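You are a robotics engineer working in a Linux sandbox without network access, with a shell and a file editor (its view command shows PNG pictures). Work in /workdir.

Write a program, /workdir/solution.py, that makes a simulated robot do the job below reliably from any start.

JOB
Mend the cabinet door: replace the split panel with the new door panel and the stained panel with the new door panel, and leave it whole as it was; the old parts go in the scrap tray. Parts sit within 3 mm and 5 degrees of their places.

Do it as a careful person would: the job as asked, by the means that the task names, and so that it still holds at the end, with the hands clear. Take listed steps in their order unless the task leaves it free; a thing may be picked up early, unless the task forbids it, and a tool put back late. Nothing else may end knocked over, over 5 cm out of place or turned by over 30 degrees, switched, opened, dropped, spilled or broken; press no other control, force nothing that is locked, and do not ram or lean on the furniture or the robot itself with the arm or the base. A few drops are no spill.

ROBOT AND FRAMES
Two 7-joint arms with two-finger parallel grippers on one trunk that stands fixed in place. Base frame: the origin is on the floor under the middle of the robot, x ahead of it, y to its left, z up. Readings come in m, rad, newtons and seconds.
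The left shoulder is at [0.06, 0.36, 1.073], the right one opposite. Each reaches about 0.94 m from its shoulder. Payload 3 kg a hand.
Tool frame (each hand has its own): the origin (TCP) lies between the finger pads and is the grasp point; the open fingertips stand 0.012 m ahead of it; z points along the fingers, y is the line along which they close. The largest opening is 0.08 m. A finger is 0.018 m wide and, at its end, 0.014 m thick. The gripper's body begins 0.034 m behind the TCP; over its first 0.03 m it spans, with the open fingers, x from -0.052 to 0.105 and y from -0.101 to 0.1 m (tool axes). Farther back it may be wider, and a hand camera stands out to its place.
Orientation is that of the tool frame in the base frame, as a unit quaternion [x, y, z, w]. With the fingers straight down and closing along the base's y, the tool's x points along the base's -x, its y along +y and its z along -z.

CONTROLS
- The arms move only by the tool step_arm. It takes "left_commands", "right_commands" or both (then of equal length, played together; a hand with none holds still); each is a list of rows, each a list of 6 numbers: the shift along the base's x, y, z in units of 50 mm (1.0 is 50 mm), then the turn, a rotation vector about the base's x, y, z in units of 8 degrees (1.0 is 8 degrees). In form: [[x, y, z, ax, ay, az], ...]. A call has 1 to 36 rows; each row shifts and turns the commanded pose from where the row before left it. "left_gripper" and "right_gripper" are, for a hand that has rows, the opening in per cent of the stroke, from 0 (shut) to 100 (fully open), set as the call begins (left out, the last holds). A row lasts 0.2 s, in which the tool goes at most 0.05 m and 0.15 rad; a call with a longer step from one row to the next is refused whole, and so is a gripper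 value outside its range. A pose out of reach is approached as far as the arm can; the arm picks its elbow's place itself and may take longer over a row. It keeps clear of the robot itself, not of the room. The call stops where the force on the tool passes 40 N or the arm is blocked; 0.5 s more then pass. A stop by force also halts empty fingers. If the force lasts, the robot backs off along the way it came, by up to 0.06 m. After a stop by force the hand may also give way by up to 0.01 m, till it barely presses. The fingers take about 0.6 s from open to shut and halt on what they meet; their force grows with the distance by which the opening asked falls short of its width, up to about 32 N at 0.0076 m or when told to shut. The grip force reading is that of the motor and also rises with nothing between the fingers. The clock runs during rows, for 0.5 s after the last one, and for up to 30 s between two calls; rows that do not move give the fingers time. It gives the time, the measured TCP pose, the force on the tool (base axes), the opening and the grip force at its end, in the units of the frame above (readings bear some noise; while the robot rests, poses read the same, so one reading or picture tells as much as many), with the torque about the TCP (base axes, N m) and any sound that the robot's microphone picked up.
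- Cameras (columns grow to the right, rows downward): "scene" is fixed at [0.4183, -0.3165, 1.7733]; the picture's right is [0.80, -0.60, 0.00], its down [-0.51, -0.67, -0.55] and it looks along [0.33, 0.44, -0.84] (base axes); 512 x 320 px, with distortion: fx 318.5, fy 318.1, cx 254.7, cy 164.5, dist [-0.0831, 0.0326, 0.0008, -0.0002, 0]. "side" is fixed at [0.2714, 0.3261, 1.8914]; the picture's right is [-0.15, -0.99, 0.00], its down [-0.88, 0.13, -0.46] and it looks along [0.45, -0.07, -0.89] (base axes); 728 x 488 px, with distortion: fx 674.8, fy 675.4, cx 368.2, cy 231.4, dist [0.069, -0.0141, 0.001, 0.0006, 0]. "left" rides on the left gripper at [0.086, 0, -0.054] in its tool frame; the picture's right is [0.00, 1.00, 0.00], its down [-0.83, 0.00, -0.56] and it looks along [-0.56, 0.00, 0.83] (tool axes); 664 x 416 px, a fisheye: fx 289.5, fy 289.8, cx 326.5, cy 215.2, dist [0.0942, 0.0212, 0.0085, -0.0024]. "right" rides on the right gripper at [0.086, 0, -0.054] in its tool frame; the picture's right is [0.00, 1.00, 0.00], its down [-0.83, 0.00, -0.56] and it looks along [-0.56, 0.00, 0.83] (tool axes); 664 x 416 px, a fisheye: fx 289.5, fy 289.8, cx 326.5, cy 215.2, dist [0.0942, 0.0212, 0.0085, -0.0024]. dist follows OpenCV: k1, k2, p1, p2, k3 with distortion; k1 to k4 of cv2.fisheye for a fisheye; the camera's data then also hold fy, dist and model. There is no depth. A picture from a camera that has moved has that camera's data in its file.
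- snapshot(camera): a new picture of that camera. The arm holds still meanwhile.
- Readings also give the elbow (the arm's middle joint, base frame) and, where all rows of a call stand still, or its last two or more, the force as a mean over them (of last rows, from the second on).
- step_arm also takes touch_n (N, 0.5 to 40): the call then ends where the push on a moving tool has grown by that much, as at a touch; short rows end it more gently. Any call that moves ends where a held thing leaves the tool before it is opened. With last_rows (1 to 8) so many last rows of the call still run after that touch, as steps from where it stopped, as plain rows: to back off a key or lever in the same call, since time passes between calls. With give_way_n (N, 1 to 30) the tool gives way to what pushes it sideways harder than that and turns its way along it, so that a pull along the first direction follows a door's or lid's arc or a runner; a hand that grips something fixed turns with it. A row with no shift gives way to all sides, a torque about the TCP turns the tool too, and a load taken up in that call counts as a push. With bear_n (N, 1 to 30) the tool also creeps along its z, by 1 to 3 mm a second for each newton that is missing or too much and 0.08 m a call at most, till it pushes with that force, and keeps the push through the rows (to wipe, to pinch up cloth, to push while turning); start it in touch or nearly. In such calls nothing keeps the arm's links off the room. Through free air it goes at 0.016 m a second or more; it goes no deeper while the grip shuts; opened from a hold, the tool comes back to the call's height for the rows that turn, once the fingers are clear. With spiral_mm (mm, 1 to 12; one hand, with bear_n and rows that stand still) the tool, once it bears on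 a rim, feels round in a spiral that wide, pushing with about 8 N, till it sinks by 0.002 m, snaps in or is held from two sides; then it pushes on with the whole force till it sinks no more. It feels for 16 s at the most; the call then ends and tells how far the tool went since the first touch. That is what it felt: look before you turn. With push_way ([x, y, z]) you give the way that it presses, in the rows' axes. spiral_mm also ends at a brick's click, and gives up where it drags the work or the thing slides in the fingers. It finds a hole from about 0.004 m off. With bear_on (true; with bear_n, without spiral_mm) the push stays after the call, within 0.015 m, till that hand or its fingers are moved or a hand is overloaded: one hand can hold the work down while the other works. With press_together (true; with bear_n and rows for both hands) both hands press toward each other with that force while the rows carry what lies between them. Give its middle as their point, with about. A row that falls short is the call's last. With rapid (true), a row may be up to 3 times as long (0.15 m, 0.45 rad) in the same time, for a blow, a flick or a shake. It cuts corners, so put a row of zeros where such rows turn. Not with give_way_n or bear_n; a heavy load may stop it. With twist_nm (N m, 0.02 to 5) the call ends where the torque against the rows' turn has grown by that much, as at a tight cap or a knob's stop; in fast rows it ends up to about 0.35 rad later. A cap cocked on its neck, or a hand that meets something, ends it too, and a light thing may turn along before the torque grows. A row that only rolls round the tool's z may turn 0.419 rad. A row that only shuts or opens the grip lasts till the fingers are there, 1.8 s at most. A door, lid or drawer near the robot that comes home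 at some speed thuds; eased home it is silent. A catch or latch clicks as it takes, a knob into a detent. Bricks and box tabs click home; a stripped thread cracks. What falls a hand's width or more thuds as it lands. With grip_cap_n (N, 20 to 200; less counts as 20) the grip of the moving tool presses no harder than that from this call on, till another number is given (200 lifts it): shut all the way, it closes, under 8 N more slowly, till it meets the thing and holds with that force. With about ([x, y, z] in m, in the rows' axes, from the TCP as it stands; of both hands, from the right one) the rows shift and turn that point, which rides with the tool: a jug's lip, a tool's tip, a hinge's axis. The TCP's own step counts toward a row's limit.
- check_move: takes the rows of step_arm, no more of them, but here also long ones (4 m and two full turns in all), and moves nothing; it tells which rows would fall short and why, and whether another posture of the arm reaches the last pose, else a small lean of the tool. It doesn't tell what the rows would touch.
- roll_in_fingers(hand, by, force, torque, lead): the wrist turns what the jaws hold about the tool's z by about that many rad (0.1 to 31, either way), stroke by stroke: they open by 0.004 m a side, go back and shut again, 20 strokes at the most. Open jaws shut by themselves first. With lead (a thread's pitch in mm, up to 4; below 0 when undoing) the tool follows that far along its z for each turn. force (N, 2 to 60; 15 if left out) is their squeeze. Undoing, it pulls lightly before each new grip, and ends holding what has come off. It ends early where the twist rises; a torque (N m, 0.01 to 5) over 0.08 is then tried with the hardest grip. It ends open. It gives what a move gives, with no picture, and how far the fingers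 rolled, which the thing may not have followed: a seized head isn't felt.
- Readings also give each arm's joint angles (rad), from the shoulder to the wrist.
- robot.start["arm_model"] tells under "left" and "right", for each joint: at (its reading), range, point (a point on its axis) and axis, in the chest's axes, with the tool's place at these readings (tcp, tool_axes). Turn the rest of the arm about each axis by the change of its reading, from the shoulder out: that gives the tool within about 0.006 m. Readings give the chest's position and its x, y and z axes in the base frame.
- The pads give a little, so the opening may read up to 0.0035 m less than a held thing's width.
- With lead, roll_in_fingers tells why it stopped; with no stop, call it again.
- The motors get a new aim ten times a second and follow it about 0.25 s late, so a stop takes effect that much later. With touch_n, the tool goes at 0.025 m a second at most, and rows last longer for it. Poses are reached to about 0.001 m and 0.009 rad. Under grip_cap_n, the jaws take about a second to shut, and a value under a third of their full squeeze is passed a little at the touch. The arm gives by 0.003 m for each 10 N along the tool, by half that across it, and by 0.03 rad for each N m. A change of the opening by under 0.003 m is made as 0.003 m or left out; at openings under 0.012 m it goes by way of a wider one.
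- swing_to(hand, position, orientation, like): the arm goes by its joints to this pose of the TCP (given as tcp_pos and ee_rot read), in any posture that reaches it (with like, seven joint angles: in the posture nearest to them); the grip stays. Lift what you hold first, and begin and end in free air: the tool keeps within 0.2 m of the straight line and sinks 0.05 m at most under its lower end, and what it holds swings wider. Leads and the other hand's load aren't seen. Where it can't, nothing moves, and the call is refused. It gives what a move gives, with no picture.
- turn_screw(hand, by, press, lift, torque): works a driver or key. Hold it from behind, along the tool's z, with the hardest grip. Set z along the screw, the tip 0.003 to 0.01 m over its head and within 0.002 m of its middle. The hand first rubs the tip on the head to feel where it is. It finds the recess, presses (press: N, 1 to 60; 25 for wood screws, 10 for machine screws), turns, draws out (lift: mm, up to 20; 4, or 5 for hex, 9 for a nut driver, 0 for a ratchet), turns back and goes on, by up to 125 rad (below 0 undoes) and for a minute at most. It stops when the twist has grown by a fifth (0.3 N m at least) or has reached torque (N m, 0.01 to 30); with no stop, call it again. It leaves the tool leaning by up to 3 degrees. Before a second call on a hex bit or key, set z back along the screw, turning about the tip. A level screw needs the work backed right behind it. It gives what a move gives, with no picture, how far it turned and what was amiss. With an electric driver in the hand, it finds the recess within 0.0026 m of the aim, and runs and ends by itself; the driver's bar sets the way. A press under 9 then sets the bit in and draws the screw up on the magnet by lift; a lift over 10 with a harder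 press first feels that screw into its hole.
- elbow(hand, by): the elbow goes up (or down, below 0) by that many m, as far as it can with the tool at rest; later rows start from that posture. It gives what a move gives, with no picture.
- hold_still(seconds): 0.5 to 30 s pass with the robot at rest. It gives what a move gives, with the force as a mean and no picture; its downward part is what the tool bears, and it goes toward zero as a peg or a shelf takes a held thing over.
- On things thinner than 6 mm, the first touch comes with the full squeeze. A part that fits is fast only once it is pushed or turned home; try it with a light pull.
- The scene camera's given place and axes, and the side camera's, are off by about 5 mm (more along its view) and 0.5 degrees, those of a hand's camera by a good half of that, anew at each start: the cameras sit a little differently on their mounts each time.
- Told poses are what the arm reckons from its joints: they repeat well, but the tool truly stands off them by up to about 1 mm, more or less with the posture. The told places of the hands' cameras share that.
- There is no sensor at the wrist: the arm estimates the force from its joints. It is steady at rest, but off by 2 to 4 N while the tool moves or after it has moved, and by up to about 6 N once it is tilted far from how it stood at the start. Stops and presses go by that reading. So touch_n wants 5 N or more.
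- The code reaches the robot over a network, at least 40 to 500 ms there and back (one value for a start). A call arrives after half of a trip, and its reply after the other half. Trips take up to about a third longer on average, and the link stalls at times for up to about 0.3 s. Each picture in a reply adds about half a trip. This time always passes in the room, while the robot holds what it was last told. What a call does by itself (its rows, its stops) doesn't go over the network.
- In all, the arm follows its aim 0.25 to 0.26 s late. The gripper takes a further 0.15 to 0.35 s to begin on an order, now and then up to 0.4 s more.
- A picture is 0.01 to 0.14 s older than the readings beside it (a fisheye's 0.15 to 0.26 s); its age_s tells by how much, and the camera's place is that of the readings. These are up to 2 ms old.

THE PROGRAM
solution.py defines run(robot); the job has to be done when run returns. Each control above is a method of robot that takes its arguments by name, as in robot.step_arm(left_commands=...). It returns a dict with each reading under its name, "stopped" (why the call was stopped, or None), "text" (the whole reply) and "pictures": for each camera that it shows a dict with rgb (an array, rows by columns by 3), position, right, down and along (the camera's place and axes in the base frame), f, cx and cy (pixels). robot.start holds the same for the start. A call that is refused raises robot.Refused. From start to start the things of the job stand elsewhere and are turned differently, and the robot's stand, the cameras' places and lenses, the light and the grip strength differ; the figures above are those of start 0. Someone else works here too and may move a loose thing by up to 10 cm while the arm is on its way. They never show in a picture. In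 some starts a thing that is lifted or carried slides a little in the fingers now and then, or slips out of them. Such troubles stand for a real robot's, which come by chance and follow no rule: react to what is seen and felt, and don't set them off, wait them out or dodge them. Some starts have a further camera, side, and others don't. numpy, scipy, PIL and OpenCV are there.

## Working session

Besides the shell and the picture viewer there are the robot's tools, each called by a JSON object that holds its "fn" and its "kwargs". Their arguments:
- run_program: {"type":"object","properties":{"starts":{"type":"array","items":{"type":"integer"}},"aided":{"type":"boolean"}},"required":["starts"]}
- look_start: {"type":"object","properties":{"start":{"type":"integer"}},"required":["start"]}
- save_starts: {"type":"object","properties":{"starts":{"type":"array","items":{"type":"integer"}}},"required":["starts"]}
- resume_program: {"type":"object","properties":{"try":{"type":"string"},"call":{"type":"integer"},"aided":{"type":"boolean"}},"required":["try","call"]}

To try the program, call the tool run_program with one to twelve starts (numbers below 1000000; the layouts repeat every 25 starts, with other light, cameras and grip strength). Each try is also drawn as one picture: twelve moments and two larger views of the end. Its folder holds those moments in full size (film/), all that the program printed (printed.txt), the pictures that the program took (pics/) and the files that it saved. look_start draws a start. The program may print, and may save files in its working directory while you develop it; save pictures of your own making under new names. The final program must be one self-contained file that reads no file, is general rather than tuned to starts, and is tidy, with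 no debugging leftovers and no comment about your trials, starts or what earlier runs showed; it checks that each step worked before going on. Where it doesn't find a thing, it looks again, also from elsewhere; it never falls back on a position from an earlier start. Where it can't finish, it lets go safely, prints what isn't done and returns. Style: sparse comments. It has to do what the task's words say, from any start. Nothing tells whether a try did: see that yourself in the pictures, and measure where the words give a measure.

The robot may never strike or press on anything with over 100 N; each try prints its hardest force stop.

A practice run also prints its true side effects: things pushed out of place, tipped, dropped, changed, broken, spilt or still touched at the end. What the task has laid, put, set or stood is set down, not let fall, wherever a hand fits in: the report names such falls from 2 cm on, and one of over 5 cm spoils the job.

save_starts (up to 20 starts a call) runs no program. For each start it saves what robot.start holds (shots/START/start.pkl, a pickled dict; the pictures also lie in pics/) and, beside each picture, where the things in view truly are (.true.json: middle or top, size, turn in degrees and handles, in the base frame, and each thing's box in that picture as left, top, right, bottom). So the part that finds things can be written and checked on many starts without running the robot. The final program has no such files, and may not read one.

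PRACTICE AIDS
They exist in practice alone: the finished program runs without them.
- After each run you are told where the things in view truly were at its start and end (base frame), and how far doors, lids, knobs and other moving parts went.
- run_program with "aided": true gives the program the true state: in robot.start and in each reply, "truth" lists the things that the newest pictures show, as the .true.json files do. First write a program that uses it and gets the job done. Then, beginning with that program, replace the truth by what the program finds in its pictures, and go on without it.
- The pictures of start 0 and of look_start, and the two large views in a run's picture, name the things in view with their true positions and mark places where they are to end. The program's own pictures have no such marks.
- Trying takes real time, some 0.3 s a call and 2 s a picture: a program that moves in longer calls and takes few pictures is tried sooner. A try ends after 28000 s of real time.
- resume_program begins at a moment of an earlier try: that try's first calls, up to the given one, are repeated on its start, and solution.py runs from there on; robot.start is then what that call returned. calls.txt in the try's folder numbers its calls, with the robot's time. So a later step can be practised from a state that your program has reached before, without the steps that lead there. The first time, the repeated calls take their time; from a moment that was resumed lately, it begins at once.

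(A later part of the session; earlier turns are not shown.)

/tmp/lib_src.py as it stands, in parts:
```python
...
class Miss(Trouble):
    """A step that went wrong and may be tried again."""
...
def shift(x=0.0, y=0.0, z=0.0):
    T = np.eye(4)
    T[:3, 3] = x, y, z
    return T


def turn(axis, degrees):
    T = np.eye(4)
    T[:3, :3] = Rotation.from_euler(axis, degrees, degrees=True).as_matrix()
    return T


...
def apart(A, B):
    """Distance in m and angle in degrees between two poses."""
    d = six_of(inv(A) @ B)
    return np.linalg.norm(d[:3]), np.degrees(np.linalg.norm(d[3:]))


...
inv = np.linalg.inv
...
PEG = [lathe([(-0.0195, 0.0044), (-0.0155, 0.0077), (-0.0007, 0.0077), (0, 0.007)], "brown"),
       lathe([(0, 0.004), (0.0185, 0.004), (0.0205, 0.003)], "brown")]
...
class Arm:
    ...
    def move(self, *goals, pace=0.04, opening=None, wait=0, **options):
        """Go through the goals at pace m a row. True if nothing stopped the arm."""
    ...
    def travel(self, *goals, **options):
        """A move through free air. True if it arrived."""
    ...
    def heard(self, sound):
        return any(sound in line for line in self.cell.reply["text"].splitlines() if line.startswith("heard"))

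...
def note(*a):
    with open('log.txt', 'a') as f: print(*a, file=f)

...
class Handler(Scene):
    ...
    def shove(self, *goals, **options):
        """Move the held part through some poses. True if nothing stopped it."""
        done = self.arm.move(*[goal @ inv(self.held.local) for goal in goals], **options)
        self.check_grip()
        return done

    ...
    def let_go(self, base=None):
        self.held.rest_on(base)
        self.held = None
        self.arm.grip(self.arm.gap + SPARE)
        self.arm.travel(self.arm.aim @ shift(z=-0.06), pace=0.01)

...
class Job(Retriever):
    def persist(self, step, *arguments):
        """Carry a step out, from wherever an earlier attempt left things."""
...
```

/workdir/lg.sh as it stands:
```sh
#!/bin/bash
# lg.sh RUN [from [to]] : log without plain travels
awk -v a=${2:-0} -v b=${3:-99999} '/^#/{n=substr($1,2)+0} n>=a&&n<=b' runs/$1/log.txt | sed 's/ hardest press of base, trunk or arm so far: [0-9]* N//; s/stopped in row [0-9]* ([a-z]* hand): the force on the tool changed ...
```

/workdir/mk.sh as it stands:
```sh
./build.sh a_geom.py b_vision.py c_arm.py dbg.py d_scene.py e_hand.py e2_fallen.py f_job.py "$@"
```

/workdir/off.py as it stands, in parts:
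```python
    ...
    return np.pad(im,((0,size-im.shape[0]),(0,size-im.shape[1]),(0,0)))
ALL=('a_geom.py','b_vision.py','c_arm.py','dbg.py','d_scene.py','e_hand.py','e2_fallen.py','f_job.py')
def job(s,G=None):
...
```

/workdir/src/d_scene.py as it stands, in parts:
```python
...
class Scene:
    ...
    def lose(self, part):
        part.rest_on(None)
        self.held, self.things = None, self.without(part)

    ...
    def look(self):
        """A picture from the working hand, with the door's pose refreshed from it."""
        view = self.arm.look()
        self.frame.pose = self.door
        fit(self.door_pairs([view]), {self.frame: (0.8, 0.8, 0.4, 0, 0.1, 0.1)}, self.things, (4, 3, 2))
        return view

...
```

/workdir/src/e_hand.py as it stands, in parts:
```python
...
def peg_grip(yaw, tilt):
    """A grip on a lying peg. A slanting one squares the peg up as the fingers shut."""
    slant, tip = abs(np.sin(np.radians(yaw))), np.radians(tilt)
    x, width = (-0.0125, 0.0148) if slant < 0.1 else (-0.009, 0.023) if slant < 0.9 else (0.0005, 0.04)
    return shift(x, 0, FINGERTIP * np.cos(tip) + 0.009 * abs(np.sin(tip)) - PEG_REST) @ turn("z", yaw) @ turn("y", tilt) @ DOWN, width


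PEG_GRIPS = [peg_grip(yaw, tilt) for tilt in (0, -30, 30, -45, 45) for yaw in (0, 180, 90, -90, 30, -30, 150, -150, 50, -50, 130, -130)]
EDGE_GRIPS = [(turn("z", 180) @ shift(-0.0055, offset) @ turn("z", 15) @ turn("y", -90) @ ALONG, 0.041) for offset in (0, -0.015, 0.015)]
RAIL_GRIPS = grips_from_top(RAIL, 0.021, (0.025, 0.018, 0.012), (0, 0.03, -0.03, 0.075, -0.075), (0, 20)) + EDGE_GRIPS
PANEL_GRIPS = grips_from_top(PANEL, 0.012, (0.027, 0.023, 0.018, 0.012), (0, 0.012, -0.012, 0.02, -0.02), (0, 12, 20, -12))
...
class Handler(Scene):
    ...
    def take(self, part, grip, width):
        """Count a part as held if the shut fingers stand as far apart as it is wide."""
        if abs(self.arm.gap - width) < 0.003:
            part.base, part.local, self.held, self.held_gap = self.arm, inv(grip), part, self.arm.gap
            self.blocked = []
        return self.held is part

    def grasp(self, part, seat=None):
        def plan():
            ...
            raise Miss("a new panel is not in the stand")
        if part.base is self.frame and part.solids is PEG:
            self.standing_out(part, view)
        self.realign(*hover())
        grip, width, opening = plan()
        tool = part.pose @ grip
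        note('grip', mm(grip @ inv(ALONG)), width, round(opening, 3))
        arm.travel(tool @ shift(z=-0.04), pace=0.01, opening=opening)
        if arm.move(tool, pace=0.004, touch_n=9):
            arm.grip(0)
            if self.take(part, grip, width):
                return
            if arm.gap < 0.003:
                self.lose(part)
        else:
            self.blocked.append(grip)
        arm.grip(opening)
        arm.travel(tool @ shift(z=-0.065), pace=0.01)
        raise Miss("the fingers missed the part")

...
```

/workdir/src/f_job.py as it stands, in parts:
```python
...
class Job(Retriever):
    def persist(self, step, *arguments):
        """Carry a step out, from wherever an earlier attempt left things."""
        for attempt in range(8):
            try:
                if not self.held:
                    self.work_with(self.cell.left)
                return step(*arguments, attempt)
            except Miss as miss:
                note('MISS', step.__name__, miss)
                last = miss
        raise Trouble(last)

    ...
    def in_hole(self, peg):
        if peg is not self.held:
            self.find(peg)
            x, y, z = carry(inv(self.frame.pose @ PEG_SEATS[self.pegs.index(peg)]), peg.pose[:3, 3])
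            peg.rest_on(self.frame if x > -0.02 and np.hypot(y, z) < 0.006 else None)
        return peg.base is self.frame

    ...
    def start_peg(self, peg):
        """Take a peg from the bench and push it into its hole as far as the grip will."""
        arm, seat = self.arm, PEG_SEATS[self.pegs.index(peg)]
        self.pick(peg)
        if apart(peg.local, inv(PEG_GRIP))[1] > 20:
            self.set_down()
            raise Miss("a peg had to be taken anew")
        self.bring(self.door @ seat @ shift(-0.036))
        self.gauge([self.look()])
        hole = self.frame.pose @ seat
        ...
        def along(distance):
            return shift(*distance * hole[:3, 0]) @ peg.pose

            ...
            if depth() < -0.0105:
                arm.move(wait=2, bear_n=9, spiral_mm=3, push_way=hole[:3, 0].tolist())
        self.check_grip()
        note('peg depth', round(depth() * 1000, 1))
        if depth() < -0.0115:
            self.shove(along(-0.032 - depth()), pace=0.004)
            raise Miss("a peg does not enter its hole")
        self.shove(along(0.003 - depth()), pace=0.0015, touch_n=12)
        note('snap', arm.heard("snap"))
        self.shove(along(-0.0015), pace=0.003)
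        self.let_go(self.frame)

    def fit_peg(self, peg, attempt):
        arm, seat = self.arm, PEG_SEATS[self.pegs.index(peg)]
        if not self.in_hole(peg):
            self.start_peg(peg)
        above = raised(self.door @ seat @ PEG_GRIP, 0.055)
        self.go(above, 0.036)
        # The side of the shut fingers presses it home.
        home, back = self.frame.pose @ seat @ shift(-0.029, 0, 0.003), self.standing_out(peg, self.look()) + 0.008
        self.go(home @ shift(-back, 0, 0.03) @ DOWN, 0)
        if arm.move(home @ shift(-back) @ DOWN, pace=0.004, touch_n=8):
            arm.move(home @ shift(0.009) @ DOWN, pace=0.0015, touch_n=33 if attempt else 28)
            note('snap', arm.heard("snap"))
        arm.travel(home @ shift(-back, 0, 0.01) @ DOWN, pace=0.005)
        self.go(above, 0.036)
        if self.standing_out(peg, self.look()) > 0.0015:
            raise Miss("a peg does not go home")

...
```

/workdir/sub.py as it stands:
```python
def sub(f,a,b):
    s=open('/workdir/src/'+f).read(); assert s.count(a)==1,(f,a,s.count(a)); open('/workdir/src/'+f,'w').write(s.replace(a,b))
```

```bash
cd /workdir && ./lg.sh 066_start104 20 30; ./lg.sh 066_start104 172 265
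```

```text
match red 1 0.2 0.0
peg out 0.81 0.1
grip [-12.5 0. 3. 0. 0. 90. ] 0.0145 0.036
#23 42s travel<grasp<draw_peg l [0.6874, 0.3987, 0.9534] F [0.6, -0.3, 0.1] g 0.036
#24 45s grasp<draw_peg l [0.6874, 0.3992, 0.9122] F [-1.0, -2.3, 0.4] g 0.036
#25 47s grip<grasp<draw_peg l [0.6873, 0.3991, 0.9127] F [-0.9, -1.9, 0.9] g 0.014
#26 50s shove<draw_peg l [0.6557, 0.3997, 0.9122] F [1.9, -2.4, 1.4] g 0.014 heard pop
gauge 0.78 [ 0.2 0.3 0.2 0. -0.9 0.1]
#29 56s set_down<draw_peg l [0.6178, 0.3204, 0.7623] F [1.4, 0.6, 0.6] g 0.014
#30 58s set_down<draw_peg l [0.6183, 0.3198, 0.7524] F [1.5, 0.0, 0.5] g 0.014
#173 395s grip<let_go<settle l [0.7102, 0.2375, 0.905] F [1.4, -1.4, -0.8] g 0.043
#174 397s travel<let_go<settle l [0.7105, 0.2374, 0.9647] F [1.8, -0.3, 0.0] g 0.043
seated 0.75 [ 0. -0. -0. 0. -0. -0.] -0.0
match brown 0.81 0.1 0.3
grip [-12.5 0. 6.1 0. 0. 90. ] 0.0148 0.037
#179 406s travel<grasp<pick l [0.6176, 0.3238, 0.793] F [0.3, -2.6, 1.2] g 0.0371
#180 408s grasp<pick<pick l [0.618, 0.3237, 0.7523] F [-0.5, -1.3, 0.9] g 0.0371 stopped in row 11 (left hand) the force on the tool passed its limit at 40 N (the reading
#181 410s grip<grasp<pick l [0.6178, 0.3237, 0.7522] F [-0.9, -1.2, 1.0] g 0.0371
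#182 412s travel<grasp<pick l [0.6175, 0.3242, 0.8175] F [0.9, -1.9, 1.0] g 0.0371
MISS fit_peg the fingers missed the part
match brown 0.82 0.3 0.3
grip [ -9. 0. 6.1 0. 0. 120. ] 0.023 0.045
#185 416s travel<grasp<pick l [0.6212, 0.3236, 0.7923] F [0.4, -2.1, 0.8] g 0.045
#186 419s grasp<pick<pick l [0.6212, 0.3242, 0.7526] F [0.6, -0.4, 0.1] g 0.045
#187 421s grip<grasp<pick l [0.6213, 0.3242, 0.7525] F [0.8, -0.5, 0.2] g 0.0135
#188 423s grip<grasp<pick l [0.6213, 0.3242, 0.7525] F [0.6, -0.5, 0.2] g 0.0445
#189 425s travel<grasp<pick l [0.621, 0.324, 0.8172] F [0.2, -2.7, -0.4] g 0.0445
MISS fit_peg the fingers missed the part
match brown 0.82 7.1 28.6
match brown 0.85 0.1 1.0
grip [-9. 0. 6.1 0. 0. 60. ] 0.023 0.045
#194 430s travel<grasp<pick l [0.616, 0.322, 0.7922] F [2.1, -2.0, 0.3] g 0.0445
#195 433s grasp<pick<pick l [0.6153, 0.3218, 0.7523] F [1.2, -1.3, -0.4] g 0.0446
#196 435s grip<grasp<pick l [0.6153, 0.3218, 0.7523] F [1.2, -1.2, -0.7] g 0.0135
#197 436s grip<grasp<pick l [0.6153, 0.3218, 0.7523] F [1.2, -1.2, -0.4] g 0.0445
#198 439s travel<grasp<pick l [0.6153, 0.322, 0.817] F [2.8, -1.2, -0.1] g 0.0445
MISS fit_peg the fingers missed the part
match brown 0.14 2.8 0.1
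locate brown 1 0.86 [634.4 322. 746.4 0. 0. -0.6]
match brown 0.7 0.3 0.4
grip [ -9. 0. 6.1 0. 0. 120. ] 0.023 0.045
#206 451s travel<grasp<pick l [0.6256, 0.3228, 0.7922] F [0.5, -2.9, 1.4] g 0.0454
#207 454s grasp<pick<pick l [0.6258, 0.323, 0.7527] F [1.2, -3.2, 2.1] g 0.0454
#208 456s grip<grasp<pick l [0.6257, 0.323, 0.7528] F [1.2, -3.0, 2.1] g 0.0137
#209 458s grip<grasp<pick l [0.6257, 0.323, 0.7528] F [1.3, -3.0, 2.0] g 0.0446
#210 460s travel<grasp<pick l [0.6252, 0.3227, 0.8178] F [1.7, -1.9, 0.9] g 0.0446
MISS fit_peg the fingers missed the part
match brown 0.85 5.8 28.1
match brown 0.84 0.1 1.3
grip [-9. 0. 6.1 0. 0. 60. ] 0.023 0.045
#215 465s travel<grasp<pick l [0.6219, 0.3206, 0.7922] F [2.2, -2.7, -0.4] g 0.0446
#216 468s grasp<pick<pick l [0.622, 0.3203, 0.7526] F [2.2, -2.0, 0.6] g 0.0446
#217 470s grip<grasp<pick l [0.6222, 0.3207, 0.7529] F [2.1, -2.6, -0.3] g 0.0137
#218 472s grip<grasp<pick l [0.6222, 0.3207, 0.7529] F [1.7, -2.4, 0.0] g 0.0446
#219 474s travel<grasp<pick l [0.6216, 0.3211, 0.8172] F [1.7, -1.6, 0.5] g 0.0446
MISS fit_peg the fingers missed the part
match brown 0.82 4.0 29.6
match brown 0.82 0.1 0.5
grip [ -9. 0. 6.1 0. 0. 120. ] 0.023 0.045
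#224 479s travel<grasp<pick l [0.6208, 0.3214, 0.7921] F [1.7, -1.2, 0.3] g 0.0446
#225 482s grasp<pick<pick l [0.6207, 0.3219, 0.7522] F [0.5, 0.3, 1.0] g 0.0446
#226 484s grip<grasp<pick l [0.6206, 0.322, 0.7522] F [0.7, 0.6, 0.2] g 0.0137
#227 486s grip<grasp<pick l [0.6206, 0.322, 0.7522] F [0.9, 0.6, 0.3] g 0.0446
#228 488s travel<grasp<pick l [0.6209, 0.3214, 0.8171] F [1.5, -2.9, 0.6] g 0.0446
MISS fit_peg the fingers missed the part
match brown 0.13 2.2 0.3
locate brown 1 0.87 [618.9 321.5 746.4 0. 0. 26.2]
match brown 0.85 0.4 0.0
grip [-9. 0. 6.1 0. 0. 60. ] 0.023 0.045
#235 498s travel<grasp<pick l [0.6104, 0.3173, 0.7918] F [2.4, -1.6, 1.3] g 0.0446
#236 500s grasp<pick<pick l [0.6112, 0.317, 0.7524] F [-0.2, -1.6, 1.5] g 0.0446
#237 502s grip<grasp<pick l [0.6112, 0.317, 0.7526] F [-0.4, -1.6, 1.7] g 0.0137
#238 504s grip<grasp<pick l [0.6112, 0.317, 0.7526] F [-0.3, -1.6, 1.4] g 0.0446
#239 506s travel<grasp<pick l [0.6104, 0.3176, 0.8176] F [2.1, -1.9, 0.2] g 0.0446
MISS fit_peg the fingers missed the part
match brown 0.81 6.7 28.2
match brown 0.8 0.5 0.6
grip [ -9. 0. 6.1 0. 0. 120. ] 0.023 0.045
#244 511s travel<grasp<pick l [0.6046, 0.3186, 0.7926] F [1.4, -1.1, 1.4] g 0.0446
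#245 514s grasp<pick<pick l [0.6039, 0.3184, 0.7523] F [-0.2, -2.6, 4.2] g 0.0446
#246 516s grip<grasp<pick l [0.6039, 0.3186, 0.7523] F [1.0, -1.7, 2.0] g 0.0135
#247 518s grip<grasp<pick l [0.6039, 0.3185, 0.7523] F [0.9, -1.6, 2.0] g 0.0445
#248 520s travel<grasp<pick l [0.6038, 0.3183, 0.8169] F [0.8, -1.3, 1.7] g 0.0445
MISS fit_peg the fingers missed the part
MISS waits the fingers missed the part
match brown 0.87 0.8 0.0
grip [-12.5 0. 6.1 -0. -0. -90. ] 0.0148 0.037
#252 533s travel<grasp<pick l [0.6009, 0.0134, 0.792] F [0.7, -1.3, 0.2] g 0.0365
#253 536s grasp<pick<pick l [0.601, 0.0124, 0.7523] F [2.0, -2.4, 0.1] g 0.0365
#254 538s grip<grasp<pick l [0.601, 0.0124, 0.7521] F [2.9, -2.8, -0.1] g 0.0135
#255 540s shove<pick<pick l [0.6007, 0.0126, 0.8076] F [1.4, -1.2, 1.2] g 0.0135
gauge 0.68 [ 0.4 -0.2 1.6 0. -3. -0.2]
#258 544s set_down<start_peg<fit_peg l [0.6007, 0.0163, 0.7631] F [1.8, -0.7, 1.9] g 0.0135
#259 546s set_down<start_peg<fit_peg l [0.6011, 0.0159, 0.7527] F [2.6, -2.3, 1.9] g 0.0135
#260 548s grip<let_go<set_down l [0.601, 0.0159, 0.7527] F [2.4, -2.0, 2.0] g 0.0355
#261 550s travel<let_go<set_down l [0.6036, 0.0161, 0.8122] F [1.0, -2.0, 0.9] g 0.0355
match set 0.84 [-0.7 0.8 -0. 0. 0. 0.4]
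MISS fit_peg a peg had to be taken anew
match brown 0.82 0.9 0.3
grip [-12.5 0. 6.1 0. 0. 90. ] 0.0148 0.037
```

```bash
cd /workdir && grep -h "^marks.*door" runs/06[56]_*/log.txt | sed 's/.*door//; s/mounts.*//' | awk '{gsub(/[][]/,""); printf "%s ", $3}'; echo; grep -h "grasp.*pick.*g 0.03[67]" runs/06[056]_*/log.txt | grep -v travel | grep -v "grip:" | awk '{gsub(/[][,]/,""); if($7<0.76) printf "%s/%s ", $7,$11}'; echo; grep -n FINGERTIP src/*.py | cut -c1-170; grep -c "passed its limit" runs/06[0156]_*/log.txt | grep -v ":0"
```

```text
841.2 840.8 841.5 841.4 841.5 841.3 841.2 840.8 841.8 841.2 840.7 841.9 840.9 841.5 841. 841.5 841. 840.6 841.3 841. 841.6 841.9 
0.7524/-0.2 0.7522/0.0 0.7528/-0.7 0.7528/0.2 0.7535/0.6 0.7533/2.1 0.7523/1.7 0.752/0.6 0.7524/1.2 0.7523/-0.3 0.7534/0.9 0.7541/0.3 0.7525/0.8 0.7523/1.6 0.7536/1.6 0.7537/-1.3 0.7533/-1.5 0.7515/0.5 0.7519/-0.7 0.7522/-0.1 0.7525/-0.4 0.7528/0.2 0.7528/2.4 0.7524/1.4 0.753/0.9 0.7527/0.4 0.7532/-0.6 0.7528/2.9 0.7526/2.6 0.753/3.5 0.7525/-0.1 0.7531/-0.1 0.7525/0.1 0.7531/0.3 0.753/0.8 0.7527/0.4 0.7523/1.3 0.752/-0.9 0.7526/3.1 0.7526/-0.2 0.7524/0.6 0.7526/4.9 0.7525/2.6 0.7533/-1.5 0.7527/0.8 0.7526/2.9 0.7523/2.0 0.7533/0.8 0.7523/0.9 0.7523/0.1 0.7523/2.5 0.7529/0.4 0.7525/-0.4 0.7524/0.1 0.7528/1.5 0.7531/-1.3 0.7519/-0.2 0.7524/1.4 0.7538/-0.4 0.7528/1.9 0.7523/0.4 0.7531/1.5 0.753/1.3 0.7541/1.0 0.7542/0.9 
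src/e_hand.py:5:FINGERTIP = 0.0135
src/e_hand.py:26:    return shift(x, 0, FINGERTIP * np.cos(tip) + 0.009 * abs(np.sin(tip)) - PEG_REST) @ turn("z", yaw) @ turn("y", tilt) @ DOWN, width
src/e_hand.py:150:            return raised(tool, max(0, self.bench[2, 3] + FINGERTIP - tool[2, 3]))
runs/066_start104/log.txt:1
```

```bash
cd /workdir && cat src/e2_fallen.py
```

```text
# ---------------------------------------------------------------- parts that have fallen flat

def leaning(y, z, degrees):
    return shift(0, y, z) @ turn("x", degrees) @ DOWN


# Tool poses over a lying panel. One finger holds a long edge down while the other prises the opposite edge up;
# then the hand rights itself, and the panel comes to stand between the fingers.
HINGE = shift(0, -0.043, -0.006)
PRISE = [HINGE @ turn("x", angle) @ inv(HINGE) @ leaning(0.006, 0.015, -3.3) for angle in np.linspace(0, 40, 8)]
RIGHT = [leaning(*step) for step in ((-0.025, 0.056, 39), (-0.03, 0.063, 35), (-0.033, 0.067, 25), (-0.035, 0.069, 12),
                                     (-0.036, 0.069, -2), (-0.034, 0.059, -6))]
SCOOPED = RIGHT[-1] @ shift(z=0.016) @ turn("x", 90) @ turn("y", 90)
PRESSES = [turn("z", yaw) @ shift(near, 0, height) @ turn("y", tilt) @ DOWN
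           for tilt, near, height in ((0, 0, 0.0105), (20, 0.008, 0.013), (32, 0.018, 0.0137)) for yaw in range(0, 360, 20)]


class Retriever(Handler):
    """Getting hold of parts that have fallen flat."""

    def half(self, part):
        return PANEL_HALF if part.solids is PANEL else RAIL_HALF

    def stance(self, part):
        """The opening of the fingers as they press on a part."""
        return 0.04 if part.solids is PANEL else 0.012

    def inland(self, pose):
        """How far a pose lies from the bench's edges."""
        return np.linalg.norm((self.brink - pose[:3, 3])[:, :2], axis=1).min(initial=1)

    def footprint(self, pose):
        """Axes on the bench under a lying part, with x along the part's z."""
        pose = pose @ turn("z", 180 * (pose[2, 0] > 0)) @ turn("y", -90)
        return raised(level(pose), self.bench[2, 3] - pose[2, 3])

    def flattened(self, part, pose):
        return self.footprint(pose) @ shift(z=self.half(part)[0]) @ turn("y", 90)

    def free(self, arm, part, tool, gap, margin):
        """Whether a hand can work at a pose close to the bench."""
        bodies = (arm.body(raised(tool, z), gap) for z in (0, 0.05, 0.1))
        return (arm.reaches(tool, 0.712 - margin) and arm.reaches(raised(tool, 0.05), 0.712 - margin)
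                and all(room(body, self.without(part)) > margin and room_among(body, self.clutter) > margin for body in bodies))

    def scoops(self, arm, panel, pose, margin):
        """The ways to scoop a lying panel up: the tool poses, and the panel's pose at their end."""
        for offset, edge, spin in product((0, 0.022, -0.022), turns((0, 180)), turns((0, 180))):
            axes = self.footprint(pose) @ edge
            path = [axes @ shift(offset) @ T @ spin for T in PRISE + RIGHT]
            if self.inland(axes @ HINGE) > 0.035 and all(self.free(arm, panel, path[k], gap, margin)
                                                         for k, gap in ((7, 0.06), (0, 0.08), (10, 0.02), (13, 0.02))):
                yield path, axes @ SCOOPED

    def takeable(self, arm, part, pose, margin):
        if part.solids is PANEL:
            return any(self.scoops(arm, part, pose, margin))
        return any(self.free(arm, part, self.flattened(part, pose) @ turn("z", 180) @ grip, width + SPARE, margin)
                   and self.facings(part, RAIL_SEAT, grip, width) for grip, width in EDGE_GRIPS)

    def pressing(self, part, pose, press):
        """The tool pose with the fingertips on the middle of a lying part."""
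        top = pose[2, 3] + 1 / max(abs(pose[2, :3]) / self.half(part))
        return raised(self.footprint(pose), top - self.bench[2, 3]) @ press

    def way_out(self, part, arms):
        """An arm, and the shortest way over the bench to where the part lies flat and that arm can take it."""
        start, flat = part.pose, self.lies_flat(part)
        twists = (-1, 0, 1) if part.solids is PANEL else (0,)
        queue, ways = [(2 * k, (k, 0, 0, 0), None, -1) for k in range(len(arms))], {None: []}
        while queue:
            cost, node, parent, least = heappop(queue)
            if node in ways:
                continue
            arm, (k, x, y, twist) = arms[node[0]], node
            pose = shift(*start[:3, 3] + [0.01 * x, 0.015 * y, 0]) @ turn("z", 15 * twist) @ shift(*-start[:3, 3]) @ start
            gap = min(self.room_for(part, pose), room_among([Thing(part.solids, pose)], self.clutter))
            if gap < least or self.inland(pose) < min(self.inland(start), 0.025):
                continue
            ways[node] = ways[parent] + [pose]
            if not any(self.free(arm, part, self.pressing(part, pose, press), self.stance(part), 0.004) for press in PRESSES):
                continue
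            if parent and (self.takeable(arm, part, pose, 0.007) if flat else self.room_for(part, self.flattened(part, pose)) > 0.006):
                return arm, ways[node]
            for dx, dy, turned in product((-1, 0, 1), (-1, 0, 1), twists):
                if abs(twist + turned) < 7:
                    length = np.linalg.norm((dx, dy, turned)) + (gap < 0.002) * (5 + 20 * abs(turned))
                    heappush(queue, (cost + length, (k, x + dx, y + dy, twist + turned), node, min(0.004, gap - 0.0005)))
        raise Trouble("a fallen part is out of reach")

    def lies_flat(self, part):
        return abs(part.pose[2, 0]) > 0.99 and part.pose[2, 3] < self.bench[2, 3] + self.half(part)[0] + 0.005

    def drag(self, part, arm, way):
        """Press on a lying part and slide it as far along its way as one hold allows."""
        def stretch(press):
            return list(takewhile(lambda tool: self.free(arm, part, tool, self.stance(part), 0.004),
                                  (self.pressing(part, pose, press) for pose in way)))

        press = max(PRESSES, key=lambda press: len(stretch(press)))
        path = stretch(press)
        note('locate drag', arm.name, len(way), len(path), mm(inv(DOWN) @ press), mm(self.footprint(way[0])), mm(self.footprint(way[len(path) - 1])))
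        self.work_with(arm)
        self.go(raised(path[0], 0.05), self.stance(part))
        if self.match(part, [self.look()]) < 0.45:
            return self.hunt(part)
        first = self.pressing(part, part.pose, press)
        if apart(first, path[0])[0] > 0.015:
            return
        arm.travel(raised(first, 0.015), pace=0.01)
        arm.move(raised(first, -0.006), pace=0.002, touch_n=7)
        before, under = self.flattened(part, part.pose), inv(arm.pose)
        arm.move(*[raised(tool, arm.aim[2, 3] - tool[2, 3]) for tool in path[1:]], pace=0.006, wait=1, bear_n=10, push_way=[0, 0, -1])
        after, arm.aim = self.flattened(part, arm.pose @ under @ before), arm.pose
        arm.travel(raised(arm.aim, 0.05), pace=0.01)
        view = self.look()
        lagging = [blend(after, before, lag) for lag in (0, 0.15, 0.3, 0.6)]
        guesses = lagging + [shift(*after[:3, 3] - T[:3, 3]) @ T for T in lagging[1:]]
        if best_fit(part, guesses, lambda: self.match(part, [view], (8, 8, 2, 3, 3, 8)), 0.75) < 0.58:
            self.hunt(part)

    def scoop(self, panel, arm):
        """Raise a lying panel on to a long edge, and take it by the other one."""
        def plan():
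            for margin in 0.006, 0.003, 0.001:
                for found in self.scoops(arm, panel, panel.pose, margin):
                    return found
            raise Miss("there is no room to scoop a panel up")

        self.work_with(arm)
        self.approach(panel, lambda: (raised(plan()[0][0], 0.05), 0.08))
        path, standing = plan()
        note('locate scoop', arm.name, mm(path[0]))
        arm.travel(raised(path[0], 0.02), pace=0.01, grip_cap_n=20)
        if (arm.move(path[0], pace=0.002, wait=1) and arm.move(opening=0, wait=6)
                and arm.move(*path[1:len(PRISE)], pace=0.002) and arm.gap > 0.02):
            arm.move(*path[len(PRISE):-1], pace=0.0015, wait=1)
        if 0.003 < arm.gap < 0.02:
            arm.grip(0.022)
            arm.move(path[-1], pace=0.003)
            arm.move(opening=0, wait=5, grip_cap_n=200)
            if self.take(panel, inv(standing) @ path[-1], 0.012):
                self.shove(raised(panel.pose, 0.03), pace=0.006)
                return
        arm.move(opening=0.08, wait=4, grip_cap_n=200)
        arm.travel(raised(arm.aim, 0.05), pace=0.01)
        raise Miss("a lying panel did not come up")

    def hooks(self, panel):
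        """The ways to tip a leaning panel up on its foot with one finger: the tool poses, and the grip that ends them."""
        for under, twist, yaw, offset in product((6.5, 4.5), turns([0], "x", (0, 90)), (0, 180), (0, 0.015, -0.015)):
            top = (abs(twist[:3, :3]) @ PANEL_HALF)[2]
            twin = max((twist @ T for T in turns((0, 180), "x", (0, 180))), key=lambda T: (panel.pose @ T)[2, [0, 2]].sum())
            foot, grip = panel.pose @ twin @ shift(z=-top), turn("z", yaw) @ shift(0, offset, top - 0.025) @ ALONG
            rise = np.degrees(np.arctan2(foot[2, 0], foot[2, 2])) - 27
            last = foot @ turn("y", rise) @ shift(z=top) @ grip
            ledge = carry(last, [0, 0.02 * np.sign(-grip[0, 1]), PAD_Z[0]])
            path = [shift(*carry(foot @ turn("y", angle), [-0.003, grip[1, 3], 2 * top - 0.007]) - ledge) @ last
                    for angle in np.linspace(-under, rise, 5)]
            if 5 < rise < 52 and abs(foot[2, 1]) < 0.3 and self.suits(path[0], 0.04, stretch=0.7) and self.suits(last, 0.04, [panel]):
                yield path + [path[-1] @ shift(z=0.0135), last], twin @ grip

    def hook(self, panel):
        def plan():
            for found in self.hooks(panel):
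                return found
            raise Miss("there is no room to tip a panel up")

        arm = self.arm
        self.approach(panel, lambda: (plan()[0][0] @ shift(z=-0.06), 0.04))
        path, grip = plan()
        note('locate hook', mm(path[0]))
        arm.travel(path[0] @ shift(z=-0.035), pace=0.01)
        if arm.move(*path[:-1], pace=0.003, touch_n=10):
            arm.move(path[-1], pace=0.005, opening=0, wait=4)
            if self.take(panel, grip, 0.012):
                self.shove(raised(panel.pose, 0.03), pace=0.006)
                return
        arm.grip(0.04)
        arm.travel(arm.aim @ shift(z=-0.06), pace=0.01)
        raise Miss("a leaning panel did not come up")

    def crosswise(self):
        """Whether the held panel is held by a long edge."""
        return abs(self.held.local[2, 1]) > 0.8

    def swings(self, panel, seat):
        """Tool poses that stand a panel on its long edge near the bench's front, and then go round to its short edge."""
        spots = [self.bench @ shift(BENCH_EDGE + 0.075, y) @ turn("z", yaw) for y in np.arange(0.44, -0.3, -0.03) for yaw in (0, 180)]
        for spot, (grip, width), twin in product(spots, PANEL_GRIPS, turns((0, 180), "x", (0, 180))):
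            held = inv(panel.local @ twin)
            pose = spot @ shift(z=PANEL_HALF[1]) @ turn("z", 90) @ turn("x", -90 * np.sign(held[1, 2]))
            first, last = pose @ held, pose @ grip
            corner = shift(*last[:3, 3] - first[:3, 3]) @ first
            if (held[0, 1] * grip[0, 1] > 0 and last[2, 3] - pose[2, 3] > 0.019 and grip[2, 3] > 0.031 and last[0, 2] > 0.7 and last[2, 2] < 0.01
                    and self.room_for(panel, pose) > 0.02 and self.facings(panel, seat, grip, width, 0.003)
                    and all(self.suits(T, 0.022, stretch=0.7, margin=0.004) for T in (first, blend(corner, last, 0.5), last))):
                yield first, corner, last, grip

    def turn_upright(self, panel, seat):
        for first, corner, last, grip in self.swings(panel, seat):
            note('locate swing', mm(first), mm(last), mm(grip @ inv(ALONG)))
            self.go(raised(first, 0.02))
            self.arm.move(raised(first, -0.008), pace=0.002, touch_n=6)
            self.check_grip()
            self.arm.grip(0.02)
            self.arm.move(corner, pace=0.005)
            self.arm.travel(last)
            self.arm.grip(0)
            panel.local, self.held_gap = inv(grip), self.arm.gap
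            self.shove(raised(panel.pose, 0.04), pace=0.006)
            return
        raise Trouble("there is no free place to turn a panel round")

    def find_groove(self, rail):
        """Tell a lying rail's lower edge by the notches beside its tenons."""
        vote = 0
        for end in SIDES:
            hovers = [self.footprint(rail.pose) @ shift(0, end * 0.13, z) @ T @ DOWN for z in (0.08, 0.14, 0.22) for T in turns((0, 180))]
            for tool in [T for T in hovers if self.suits(T, 0.08, margin=0.01)][:1]:
                self.go(tool, 0.08)
                view = self.look()
                self.match(rail, [view])
                red = 2 * view.map("red")[1::3, 1::3] - 1
                for sign, twin in zip(SIDES, turns([0], "x", (0, 180))):
                    shown = view.backdrop(self.without(rail) + [Thing(RAIL, rail.pose @ twin)])[1] == "red"
                    vote += sign * np.sum(red * shown[:red.shape[0], :red.shape[1]])
                note('locate groove', round(vote, 1))
        rail.pose = rail.pose @ turn("x", 180 * (vote < 0))

    def retrieve(self, part, seat):
        """Scoop a fallen panel up, or bring a fallen rail to where it can be gripped."""
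        arms = [self.cell.left] + [self.cell.right] * (part in self.panels)
        for _ in range(8):
            if self.lies_flat(part):
                part.pose = self.flattened(part, part.pose)
            if part.solids is RAIL and abs(part.pose[2, 2]) < 0.7:
                self.find_groove(part)
            elif part.solids is RAIL:
                part.pose = part.pose @ turn("x", 180 * (part.pose[2, 2] < 0))
            if part.solids is PANEL and any(self.hooks(part)):
                return self.hook(part)
            if self.choose(part, seat):
                return
            for arm in arms:
                if part.solids is PANEL and self.lies_flat(part) and self.takeable(arm, part, part.pose, 0.003):
                    return self.scoop(part, arm)
            if part in self.panels and self.rail.base is not self.frame:
                raise Trouble("a fallen panel has to wait till the rail is off the bench")
            self.drag(part, *self.way_out(part, arms))

    def pick(self, part, seat=None):
        self.find(part)
        if part.base is None and part.solids is not PEG:
            self.retrieve(part, seat)
        super().pick(part, seat)
        if part in self.spares and self.crosswise():
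            self.turn_upright(part, seat)
```

```bash
cd /workdir && python3 - <<'E'
from sub import sub
sub('e_hand.py','FINGERTIP = 0.0135','FINGERTIP = 0.0142')
sub('e_hand.py','''    """A grip on a lying peg. A slanting one squares the peg up as the fingers shut."""
''','''    """A grip on a lying peg, and the width that the fingers have to span."""
''')
sub('e_hand.py','''

PEG_GRIPS = [''','''

def squared(grip):
    """What a slanting grip on a peg becomes as the shutting pads turn the peg square to them."""
    yaw, pivot = np.degrees(np.arctan2(-grip[0, 1], grip[1, 1])), shift(*grip[:3, 3])
    return pivot @ turn("z", 180 * round(yaw / 180) - yaw) @ inv(pivot) @ grip


PEG_GRIPS = [''')
sub('e_hand.py','''        if abs(self.arm.gap - width) < 0.003:
            part.base''','''        if part.solids is PEG and self.arm.gap < 0.018:
            grip, width = squared(grip), 0.0145
        if abs(self.arm.gap - width) < 0.003:
            part.base''')
sub('e_hand.py','''        if arm.move(tool, pace=0.004, touch_n=9):
            arm.grip(0)
            if self.take(part, grip, width):
                return
            if arm.gap < 0.003:
                self.lose(part)
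        else:
''','''        if arm.move(tool, pace=0.004, touch_n=9) or apart(arm.pose, tool)[0] < 0.002:
            arm.grip(0)
            if self.take(part, grip, width):
                return
        if arm.gap < 0.003:
            self.lose(part)
        else:
''')
sub('f_job.py','''        for attempt in range(8):
            try:
                if not self.held:''','''        self.blocked = []
        for attempt in range(8):
            try:
                if not self.held:''')
E
cat exp.py; cat ex.sh; ls ex | tail -5; ./lg.sh 066_start104 174 179 | head -3; sed -n 172,180p runs/066_start104/calls.txt | cut -c1-100
```

```text
"exp.py RUN CALL file : solution.py = the library + the belief at that call + the experiment's body(job)"
import sys,subprocess; from off import *
run,call,f=sys.argv[1],int(sys.argv[2]),sys.argv[3]
S=state(run,call); subprocess.run('./mk.sh',shell=True)
open('solution.py','a').write('\nSTATE = %r\n'%S+'''
def run(robot):
    J = Job(robot)
    A=[J.frame,J.rail,*J.pegs,*J.panels,J.tray,J.stand,*J.spares]
    get=lambda i: None if i is None else J.arm if i=='arm' else A[i]
    for t,(l,b) in zip(A,STATE['things']): t.local,t.base=np.array(l),get(b)
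    J.door=np.array(STATE['door']); J.held=get(STATE['held']); J.things=[J.things[1]]+[t for t,k in zip(A,STATE['known']) if k]; J.held_gap=STATE['gap']
    for a,m in zip((J.arm,J.eye),STATE['mounts']): a.mount.pose=np.array(m)
    body(J)
'''+open(f).read())
#!/bin/bash
# ex.sh body.py : library + common + body (body defines run)
./mk.sh; cat ex/common.py "$1" >> solution.py; python3 -m py_compile solution.py
rec1.py
rec2.py
rec3.py
unt.py
unt2.py
#174 397s travel<let_go<settle l [0.7105, 0.2374, 0.9647] F [1.8, -0.3, 0.0] g 0.043
seated 0.75 [ 0. -0. -0. 0. -0. -0.] -0.0
match brown 0.81 0.1 0.3
172 393.3 s snapshot
173 395.1 s step_arm
174 397.1 s step_arm
175 400.9 s step_arm
176 401.0 s snapshot
177 403.7 s step_arm
178 403.8 s snapshot
179 405.5 s step_arm
180 408.5 s step_arm
```

```bash
cd /workdir && cat > ex/slant.py <<'E'
def body(J):
    first = list(PEG_GRIPS)
    PEG_GRIPS[:] = first[4:]
    J.persist(J.fit_peg, J.pegs[0])
    PEG_GRIPS[:] = first[8:]
    J.persist(J.fit_peg, J.pegs[1])
E
python3 exp.py 066_start104 176 ex/slant.py
```

```text
replay ended Stop(176)
```

{"fn": "resume_program", "kwargs": {"try": "066_start104", "call": 176, "aided": true}}

```text
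start 104: the program ran to its end; ended at 508 s after 57 calls; force stops 0; side effects: none; picture: runs/067_start104/film.png
truly, at the start (base frame, m): door rail middle [0.71, 0.24, 0.911], turned -90.0 degrees; door panel middle [0.631, 0.537, 0.802], turned -119.0 degrees; door panel middle [0.684, 0.509, 0.802], turned -119.0 degrees; door panel middle [0.71, 0.139, 0.841], turned -90.0 degrees; walnut peg middle [0.7, 0.399, 0.911], turned -90.0 degrees; walnut peg middle [0.7, 0.081, 0.911], turned -90.0 degrees; split panel middle [0.71, 0.341, 0.841], turned -90.0 degrees; stained panel middle [0.71, 0.24, 0.841], turned -90.0 degrees; scrap tray inside top [0.745, -0.09, 0.746], turned -82.0 degrees
truly, at the end (base frame, m): door rail middle [0.709, 0.239, 0.911], turned -90.0 degrees; door panel middle [0.71, 0.34, 0.841], turned -90.0 degrees; door panel middle [0.71, 0.24, 0.841], turned -90.0 degrees; door panel middle [0.71, 0.139, 0.841], turned -90.0 degrees; walnut peg middle [0.699, 0.399, 0.911], turned -90.0 degrees; walnut peg middle [0.7, 0.08, 0.911], turned -90.0 degrees; split panel middle [0.764, -0.086, 0.752], turned 95.0 degrees; stained panel middle [0.757, -0.06, 0.764], turned -83.0 degrees; scrap tray inside top [0.745, -0.09, 0.746], turned -82.0 degrees; panelled door frame middle [0.71, 0.24, 0.842], turned -90.0 degrees; scrap tray middle [0.745, -0.09, 0.757], turned -82.0 degrees; leaflet middle [0.991, -0.071, 0.873], turned -89.0 degrees
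```

```bash
cd /workdir && ./lg.sh 067_start104 | cut -c1-140; cat runs/067_start104/printed.txt
```

```text
match brown 0.78 0.4 0.4
grip [ -9. 0. 6.8 0. 0. 120. ] 0.023 0.045
#3 406s travel<grasp<pick l [0.6215, 0.3236, 0.7938] F [0.2, -2.4, 1.1] g 0.045
#4 408s grasp<pick<pick l [0.6215, 0.3234, 0.7525] F [-1.0, -1.3, 0.9] g 0.045
#5 410s grip<grasp<pick l [0.6214, 0.3236, 0.7525] F [-1.5, -0.9, 1.7] g 0.0137
#6 413s shove<pick<pick l [0.6208, 0.3237, 0.8116] F [0.7, -1.8, 1.4] g 0.0135
gauge 0.76 [-1.9 0.2 -0.3 -0. -2.1 -0.3]
#9 418s travel<start_peg<fit_peg l [0.6678, 0.3981, 0.9162] F [-0.4, -1.4, 1.2] g 0.0135
#10 424s shove<start_peg<fit_peg l [0.6837, 0.3984, 0.9166] F [-2.0, -3.2, 0.2] g 0.0135
peg depth -9.4
#11 426s shove<start_peg<fit_peg l [0.6909, 0.3984, 0.9168] F [0.2, -2.0, 0.0] g 0.0135 TOUCH
snap False
#12 427s shove<start_peg<fit_peg l [0.6902, 0.3983, 0.9167] F [0.3, -3.5, -0.8] g 0.0135
#13 429s grip<let_go<start_peg l [0.6901, 0.3984, 0.9167] F [-0.3, -1.6, -0.5] g 0.0355
#14 431s travel<let_go<start_peg l [0.6919, 0.3984, 0.9768] F [-0.4, -2.7, 0.8] g 0.0355
peg out 0.82 -5.0
#18 436s fit_peg<body l [0.6585, 0.3988, 0.9121] F [1.8, -1.6, -0.7] g 0.0
#19 439s fit_peg<body l [0.6698, 0.3988, 0.9117] F [2.1, 0.2, 1.3] g 0.0 TOUCH
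snap False
#20 441s travel<fit_peg l [0.6575, 0.398, 0.9238] F [1.7, -0.5, 0.8] g 0.0
peg out 0.78 -1.2
match brown 0.84 0.3 0.0
grip [-12.5 0. 9.4 -23.5 -23.5 87.8] 0.0148 0.037
#25 450s travel<grasp<pick l [0.5806, 0.0136, 0.7907] F [0.6, -1.6, 0.2] g 0.036
#26 452s grasp<pick<pick l [0.6004, 0.0129, 0.7558] F [2.0, -1.9, 0.7] g 0.036
#27 454s grip<grasp<pick l [0.6004, 0.013, 0.7558] F [2.3, -2.0, 0.7] g 0.0135
#28 457s shove<pick<pick l [0.5996, 0.0132, 0.8106] F [0.7, -1.6, 0.9] g 0.0135
gauge 0.74 [-0.9 0.3 -2.9 -0. 15.4 -0.1]
#31 461s set_down<start_peg<fit_peg l [0.5803, 0.0144, 0.7653] F [1.0, 0.7, 0.5] g 0.0135
#32 463s set_down<start_peg<fit_peg l [0.5803, 0.0145, 0.7562] F [0.2, 0.4, 1.9] g 0.0135
#33 465s grip<let_go<set_down l [0.5803, 0.0146, 0.755] F [0.7, 0.4, -0.7] g 0.0355
#34 467s travel<let_go<set_down l [0.5374, 0.0145, 0.7973] F [1.3, -1.5, 0.5] g 0.0355
match set 0.7 [3. 0.2 0. 0. 0. 0.4]
MISS fit_peg a peg had to be taken anew
match brown 0.88 1.6 0.1
grip [ -9. 0. 6.8 0. 0. 140. ] 0.023 0.045
#38 472s travel<grasp<pick l [0.5879, 0.0145, 0.793] F [0.7, -2.1, 2.6] g 0.0455
#39 475s grasp<pick<pick l [0.588, 0.0151, 0.7524] F [1.2, -2.5, 1.7] g 0.0455
#40 476s grip<grasp<pick l [0.5879, 0.0152, 0.7526] F [2.0, -3.2, 0.6] g 0.0135
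#41 478s shove<pick<pick l [0.5876, 0.0149, 0.7728] F [1.3, -2.2, 0.6] g 0.0135
gauge 0.69 [ 2.4 0.2 -0. 0. -1.8 -0. ]
#44 484s travel<start_peg<fit_peg l [0.6631, 0.0819, 0.9166] F [2.2, -1.4, -1.3] g 0.0135
#45 489s shove<start_peg<fit_peg l [0.6789, 0.0804, 0.917] F [-3.7, -1.0, 0.5] g 0.0135
peg depth -9.3
#46 492s shove<start_peg<fit_peg l [0.6871, 0.08, 0.917] F [-13.3, 1.8, 3.0] g 0.0135
snap False
#47 493s shove<start_peg<fit_peg l [0.6867, 0.08, 0.9169] F [2.0, 0.2, -0.1] g 0.0135
#48 494s grip<let_go<start_peg l [0.6863, 0.0794, 0.9169] F [1.9, -1.2, 0.0] g 0.0355
#49 496s travel<let_go<start_peg l [0.6883, 0.0791, 0.9773] F [1.4, -1.4, 0.8] g 0.0355
peg out 0.75 -3.8
#53 501s fit_peg<body l [0.6589, 0.0806, 0.913] F [0.5, -1.3, 1.6] g 0.0
#54 505s fit_peg<body l [0.6733, 0.0806, 0.9115] F [-18.5, 0.4, 2.3] g 0.0 heard snap
snap True
#55 506s travel<fit_peg l [0.6588, 0.081, 0.9229] F [2.4, -2.5, 1.0] g 0.0
peg out 0.83 0.7
```

```bash
cd /workdir && grep "^#19 \|^#11 " runs/067_start104/log.txt | cut -c1-400; for r in runs/0[3-6]*; do [ -f $r/log.txt ] && awk -v r=$(basename $r) '/^peg depth/{s="";on=1} /^snap/{s=s substr($2,1,1); n++} /^peg out/{ if(length(s)>=2){print s, $4, r; if($4>-1.5) s=""} }' $r/log.txt; done > /tmp/snaps.txt; awk '{k=$1; c[k]++; if(!(k in lo)||$2<lo[k])lo[k]=$2; if(!(k in hi)||$2>hi[k])hi[k]=$2} END{for(k in c) print k,c[k],lo[k],hi[k]}' /tmp/snaps.txt; grep -v T /tmp/snaps.txt; sort -k2 -n /tmp/snaps.txt | head -8
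```

```text
#11 426s shove:1170<start_peg:1789<fit_peg:1797 l [0.6909, 0.3984, 0.9168] F [0.2, -2.0, 0.0] g 0.0135 stopped in row 8 (left hand): the force on the tool changed by as much as was asked; the commanded pose now li
#19 439s fit_peg:1804<persist:1525<body:1873 l [0.6698, 0.3988, 0.9117] F [2.1, 0.2, 1.3] g 0.0 stopped in row 14 (left hand): the force on the tool changed by as much as was asked; the commanded pose now l
FFT 3 -0.2 0.5
FF 8 -4.0 0.6
TF 25 -0.1 0.6
FT 112 -0.8 0.8
FF 0.6 030_start37
FF -2.1 030_start48
FF -2.3 030_start48
FF -3.7 058_start10
FF -3.7 058_start10
FF -4.0 058_start15
FF -4.0 058_start15
FF -1.2 067_start104
FF -4.0 058_start15
FF -4.0 058_start15
FF -3.7 058_start10
FF -3.7 058_start10
FF -2.3 030_start48
FF -2.1 030_start48
FF -1.2 067_start104
FT -0.8 061_start82
```

```bash
cd /workdir && python3 - <<'E'
from sub import sub
sub('f_job.py','''push it into its hole as far as the grip will."""''','''push it into its hole as far as the grip will. True if it snapped home."""''')
sub('f_job.py','''        note('snap', arm.heard("snap"))
        self.shove(along(-0.0015), pace=0.003)
        self.let_go(self.frame)
''','''        snapped = arm.heard("snap")
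        note('snap', snapped)
        self.shove(along(-0.0015), pace=0.003)
        self.let_go(self.frame)
        return snapped
''')
sub('f_job.py','''        if not self.in_hole(peg):
            self.start_peg(peg)
        above''','''        snapped = not self.in_hole(peg) and self.start_peg(peg)
        above''')
sub('f_job.py','''            note('snap', arm.heard("snap"))
        arm.travel(home''','''            snapped |= arm.heard("snap")
            note('snap', arm.heard("snap"))
        arm.travel(home''')
sub('f_job.py','''self.look()) > 0.0015:
            raise Miss("a peg does not go home")''','''self.look()) > (0.0015 if snapped or attempt > 1 else 0):
            raise Miss("a peg does not go home")''')
E
for r in 058_start10 058_start15 030_start48; do ./lg.sh $r | grep -B8 -A14 "does not go home" | cut -c1-120 | grep -v "grip<\|travel<"; echo; done
```

```text
peg out 0.76 -4.2
#260 624s move<fit_peg l [0.6587, 0.0811, 0.9122] F [-1.4, 0.0, 2.0] g 0.0
#261 628s move<fit_peg l [0.6689, 0.08, 0.9116] F [-5.9, -0.3, 2.1] g 0.0 TOUCH
snap False
peg out 0.62 -3.7
MISS fit_peg a peg does not go home
peg out 0.59 -3.7
#269 639s move<fit_peg l [0.6588, 0.0816, 0.9137] F [-0.3, 0.2, 3.8] g 0.0
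#270 643s move<fit_peg l [0.6734, 0.0811, 0.9125] F [-22.4, 2.9, 4.6] g 0.0 heard snap
snap True
peg out 0.74 0.5
marks [0. 0. 0.]
locate pale 3 0.94 [626.9 389.8 763.1 83.3 42.2 -48.3]
locate drag left 3 3 [ -0. 0. -10.5 -0. 0. -60. ] [626.9 389.8 739. -0. -0. -94. ] [596.9 389.8 739. -0. -0. -94. ]
match pale 0.9 0.9 0.2
#285 680s move<drag<retrieve l [0.628, 0.3899, 0.7949] F [-1.3, -0.2, 2.6] g 0.04 TOUCH
#286 682s move<drag<retrieve l [0.5968, 0.3899, 0.7823] F [-0.4, 0.4, 3.5] g 0.04

peg out 0.8 -4.7
#234 540s move<fit_peg l [0.6575, 0.1309, 0.9126] F [-0.4, 0.5, 1.1] g 0.0
#235 543s move<fit_peg l [0.6687, 0.1306, 0.9129] F [-5.1, 1.6, 1.7] g 0.0 TOUCH
snap False
peg out 0.65 -4.0
MISS fit_peg a peg does not go home
peg out 0.65 -4.0
#242 552s move<fit_peg l [0.6585, 0.131, 0.914] F [0.6, 1.2, 1.0] g 0.0
#243 556s move<fit_peg l [0.6698, 0.1305, 0.9133] F [0.0, 1.2, 0.1] g 0.0 heard snap TOUCH
snap True
peg out 0.74 -0.2
marks [0. 0. 0.]
locate pale 3 0.95 [ 811.7 57.4 762.7 91.3 18.6 -111.4]
MISS waits a fallen part is out of reach

peg out 0.8 -4.2
#198 448s fit_peg<mend l [0.6577, 0.0803, 0.913] F [-0.5, -1.1, 0.8] g 0.0
#199 451s fit_peg<mend l [0.6694, 0.08, 0.912] F [-1.4, -0.2, -1.8] g 0.0 TOUCH
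snap False
peg out 0.76 -2.1
MISS fit_peg a peg does not go home
peg out 0.78 -2.3
#206 460s fit_peg<mend l [0.6606, 0.0791, 0.9139] F [-1.9, -0.6, 0.2] g 0.0
#207 463s fit_peg<mend l [0.6732, 0.0782, 0.9133] F [-20.9, 2.7, 2.1] g 0.0 heard snap
snap True
peg out 0.83 0.3
marks [0. 0. 0.]
```

```bash
cd /workdir && python3 - <<'E'
from sub import sub
sub('f_job.py','touch_n=33 if attempt else 28','touch_n=min(28 + 5 * attempt, 38)')
E
./mk.sh && rm -rf bak/v4h && cp -r src bak/v4h
```

```text
(no output)
```

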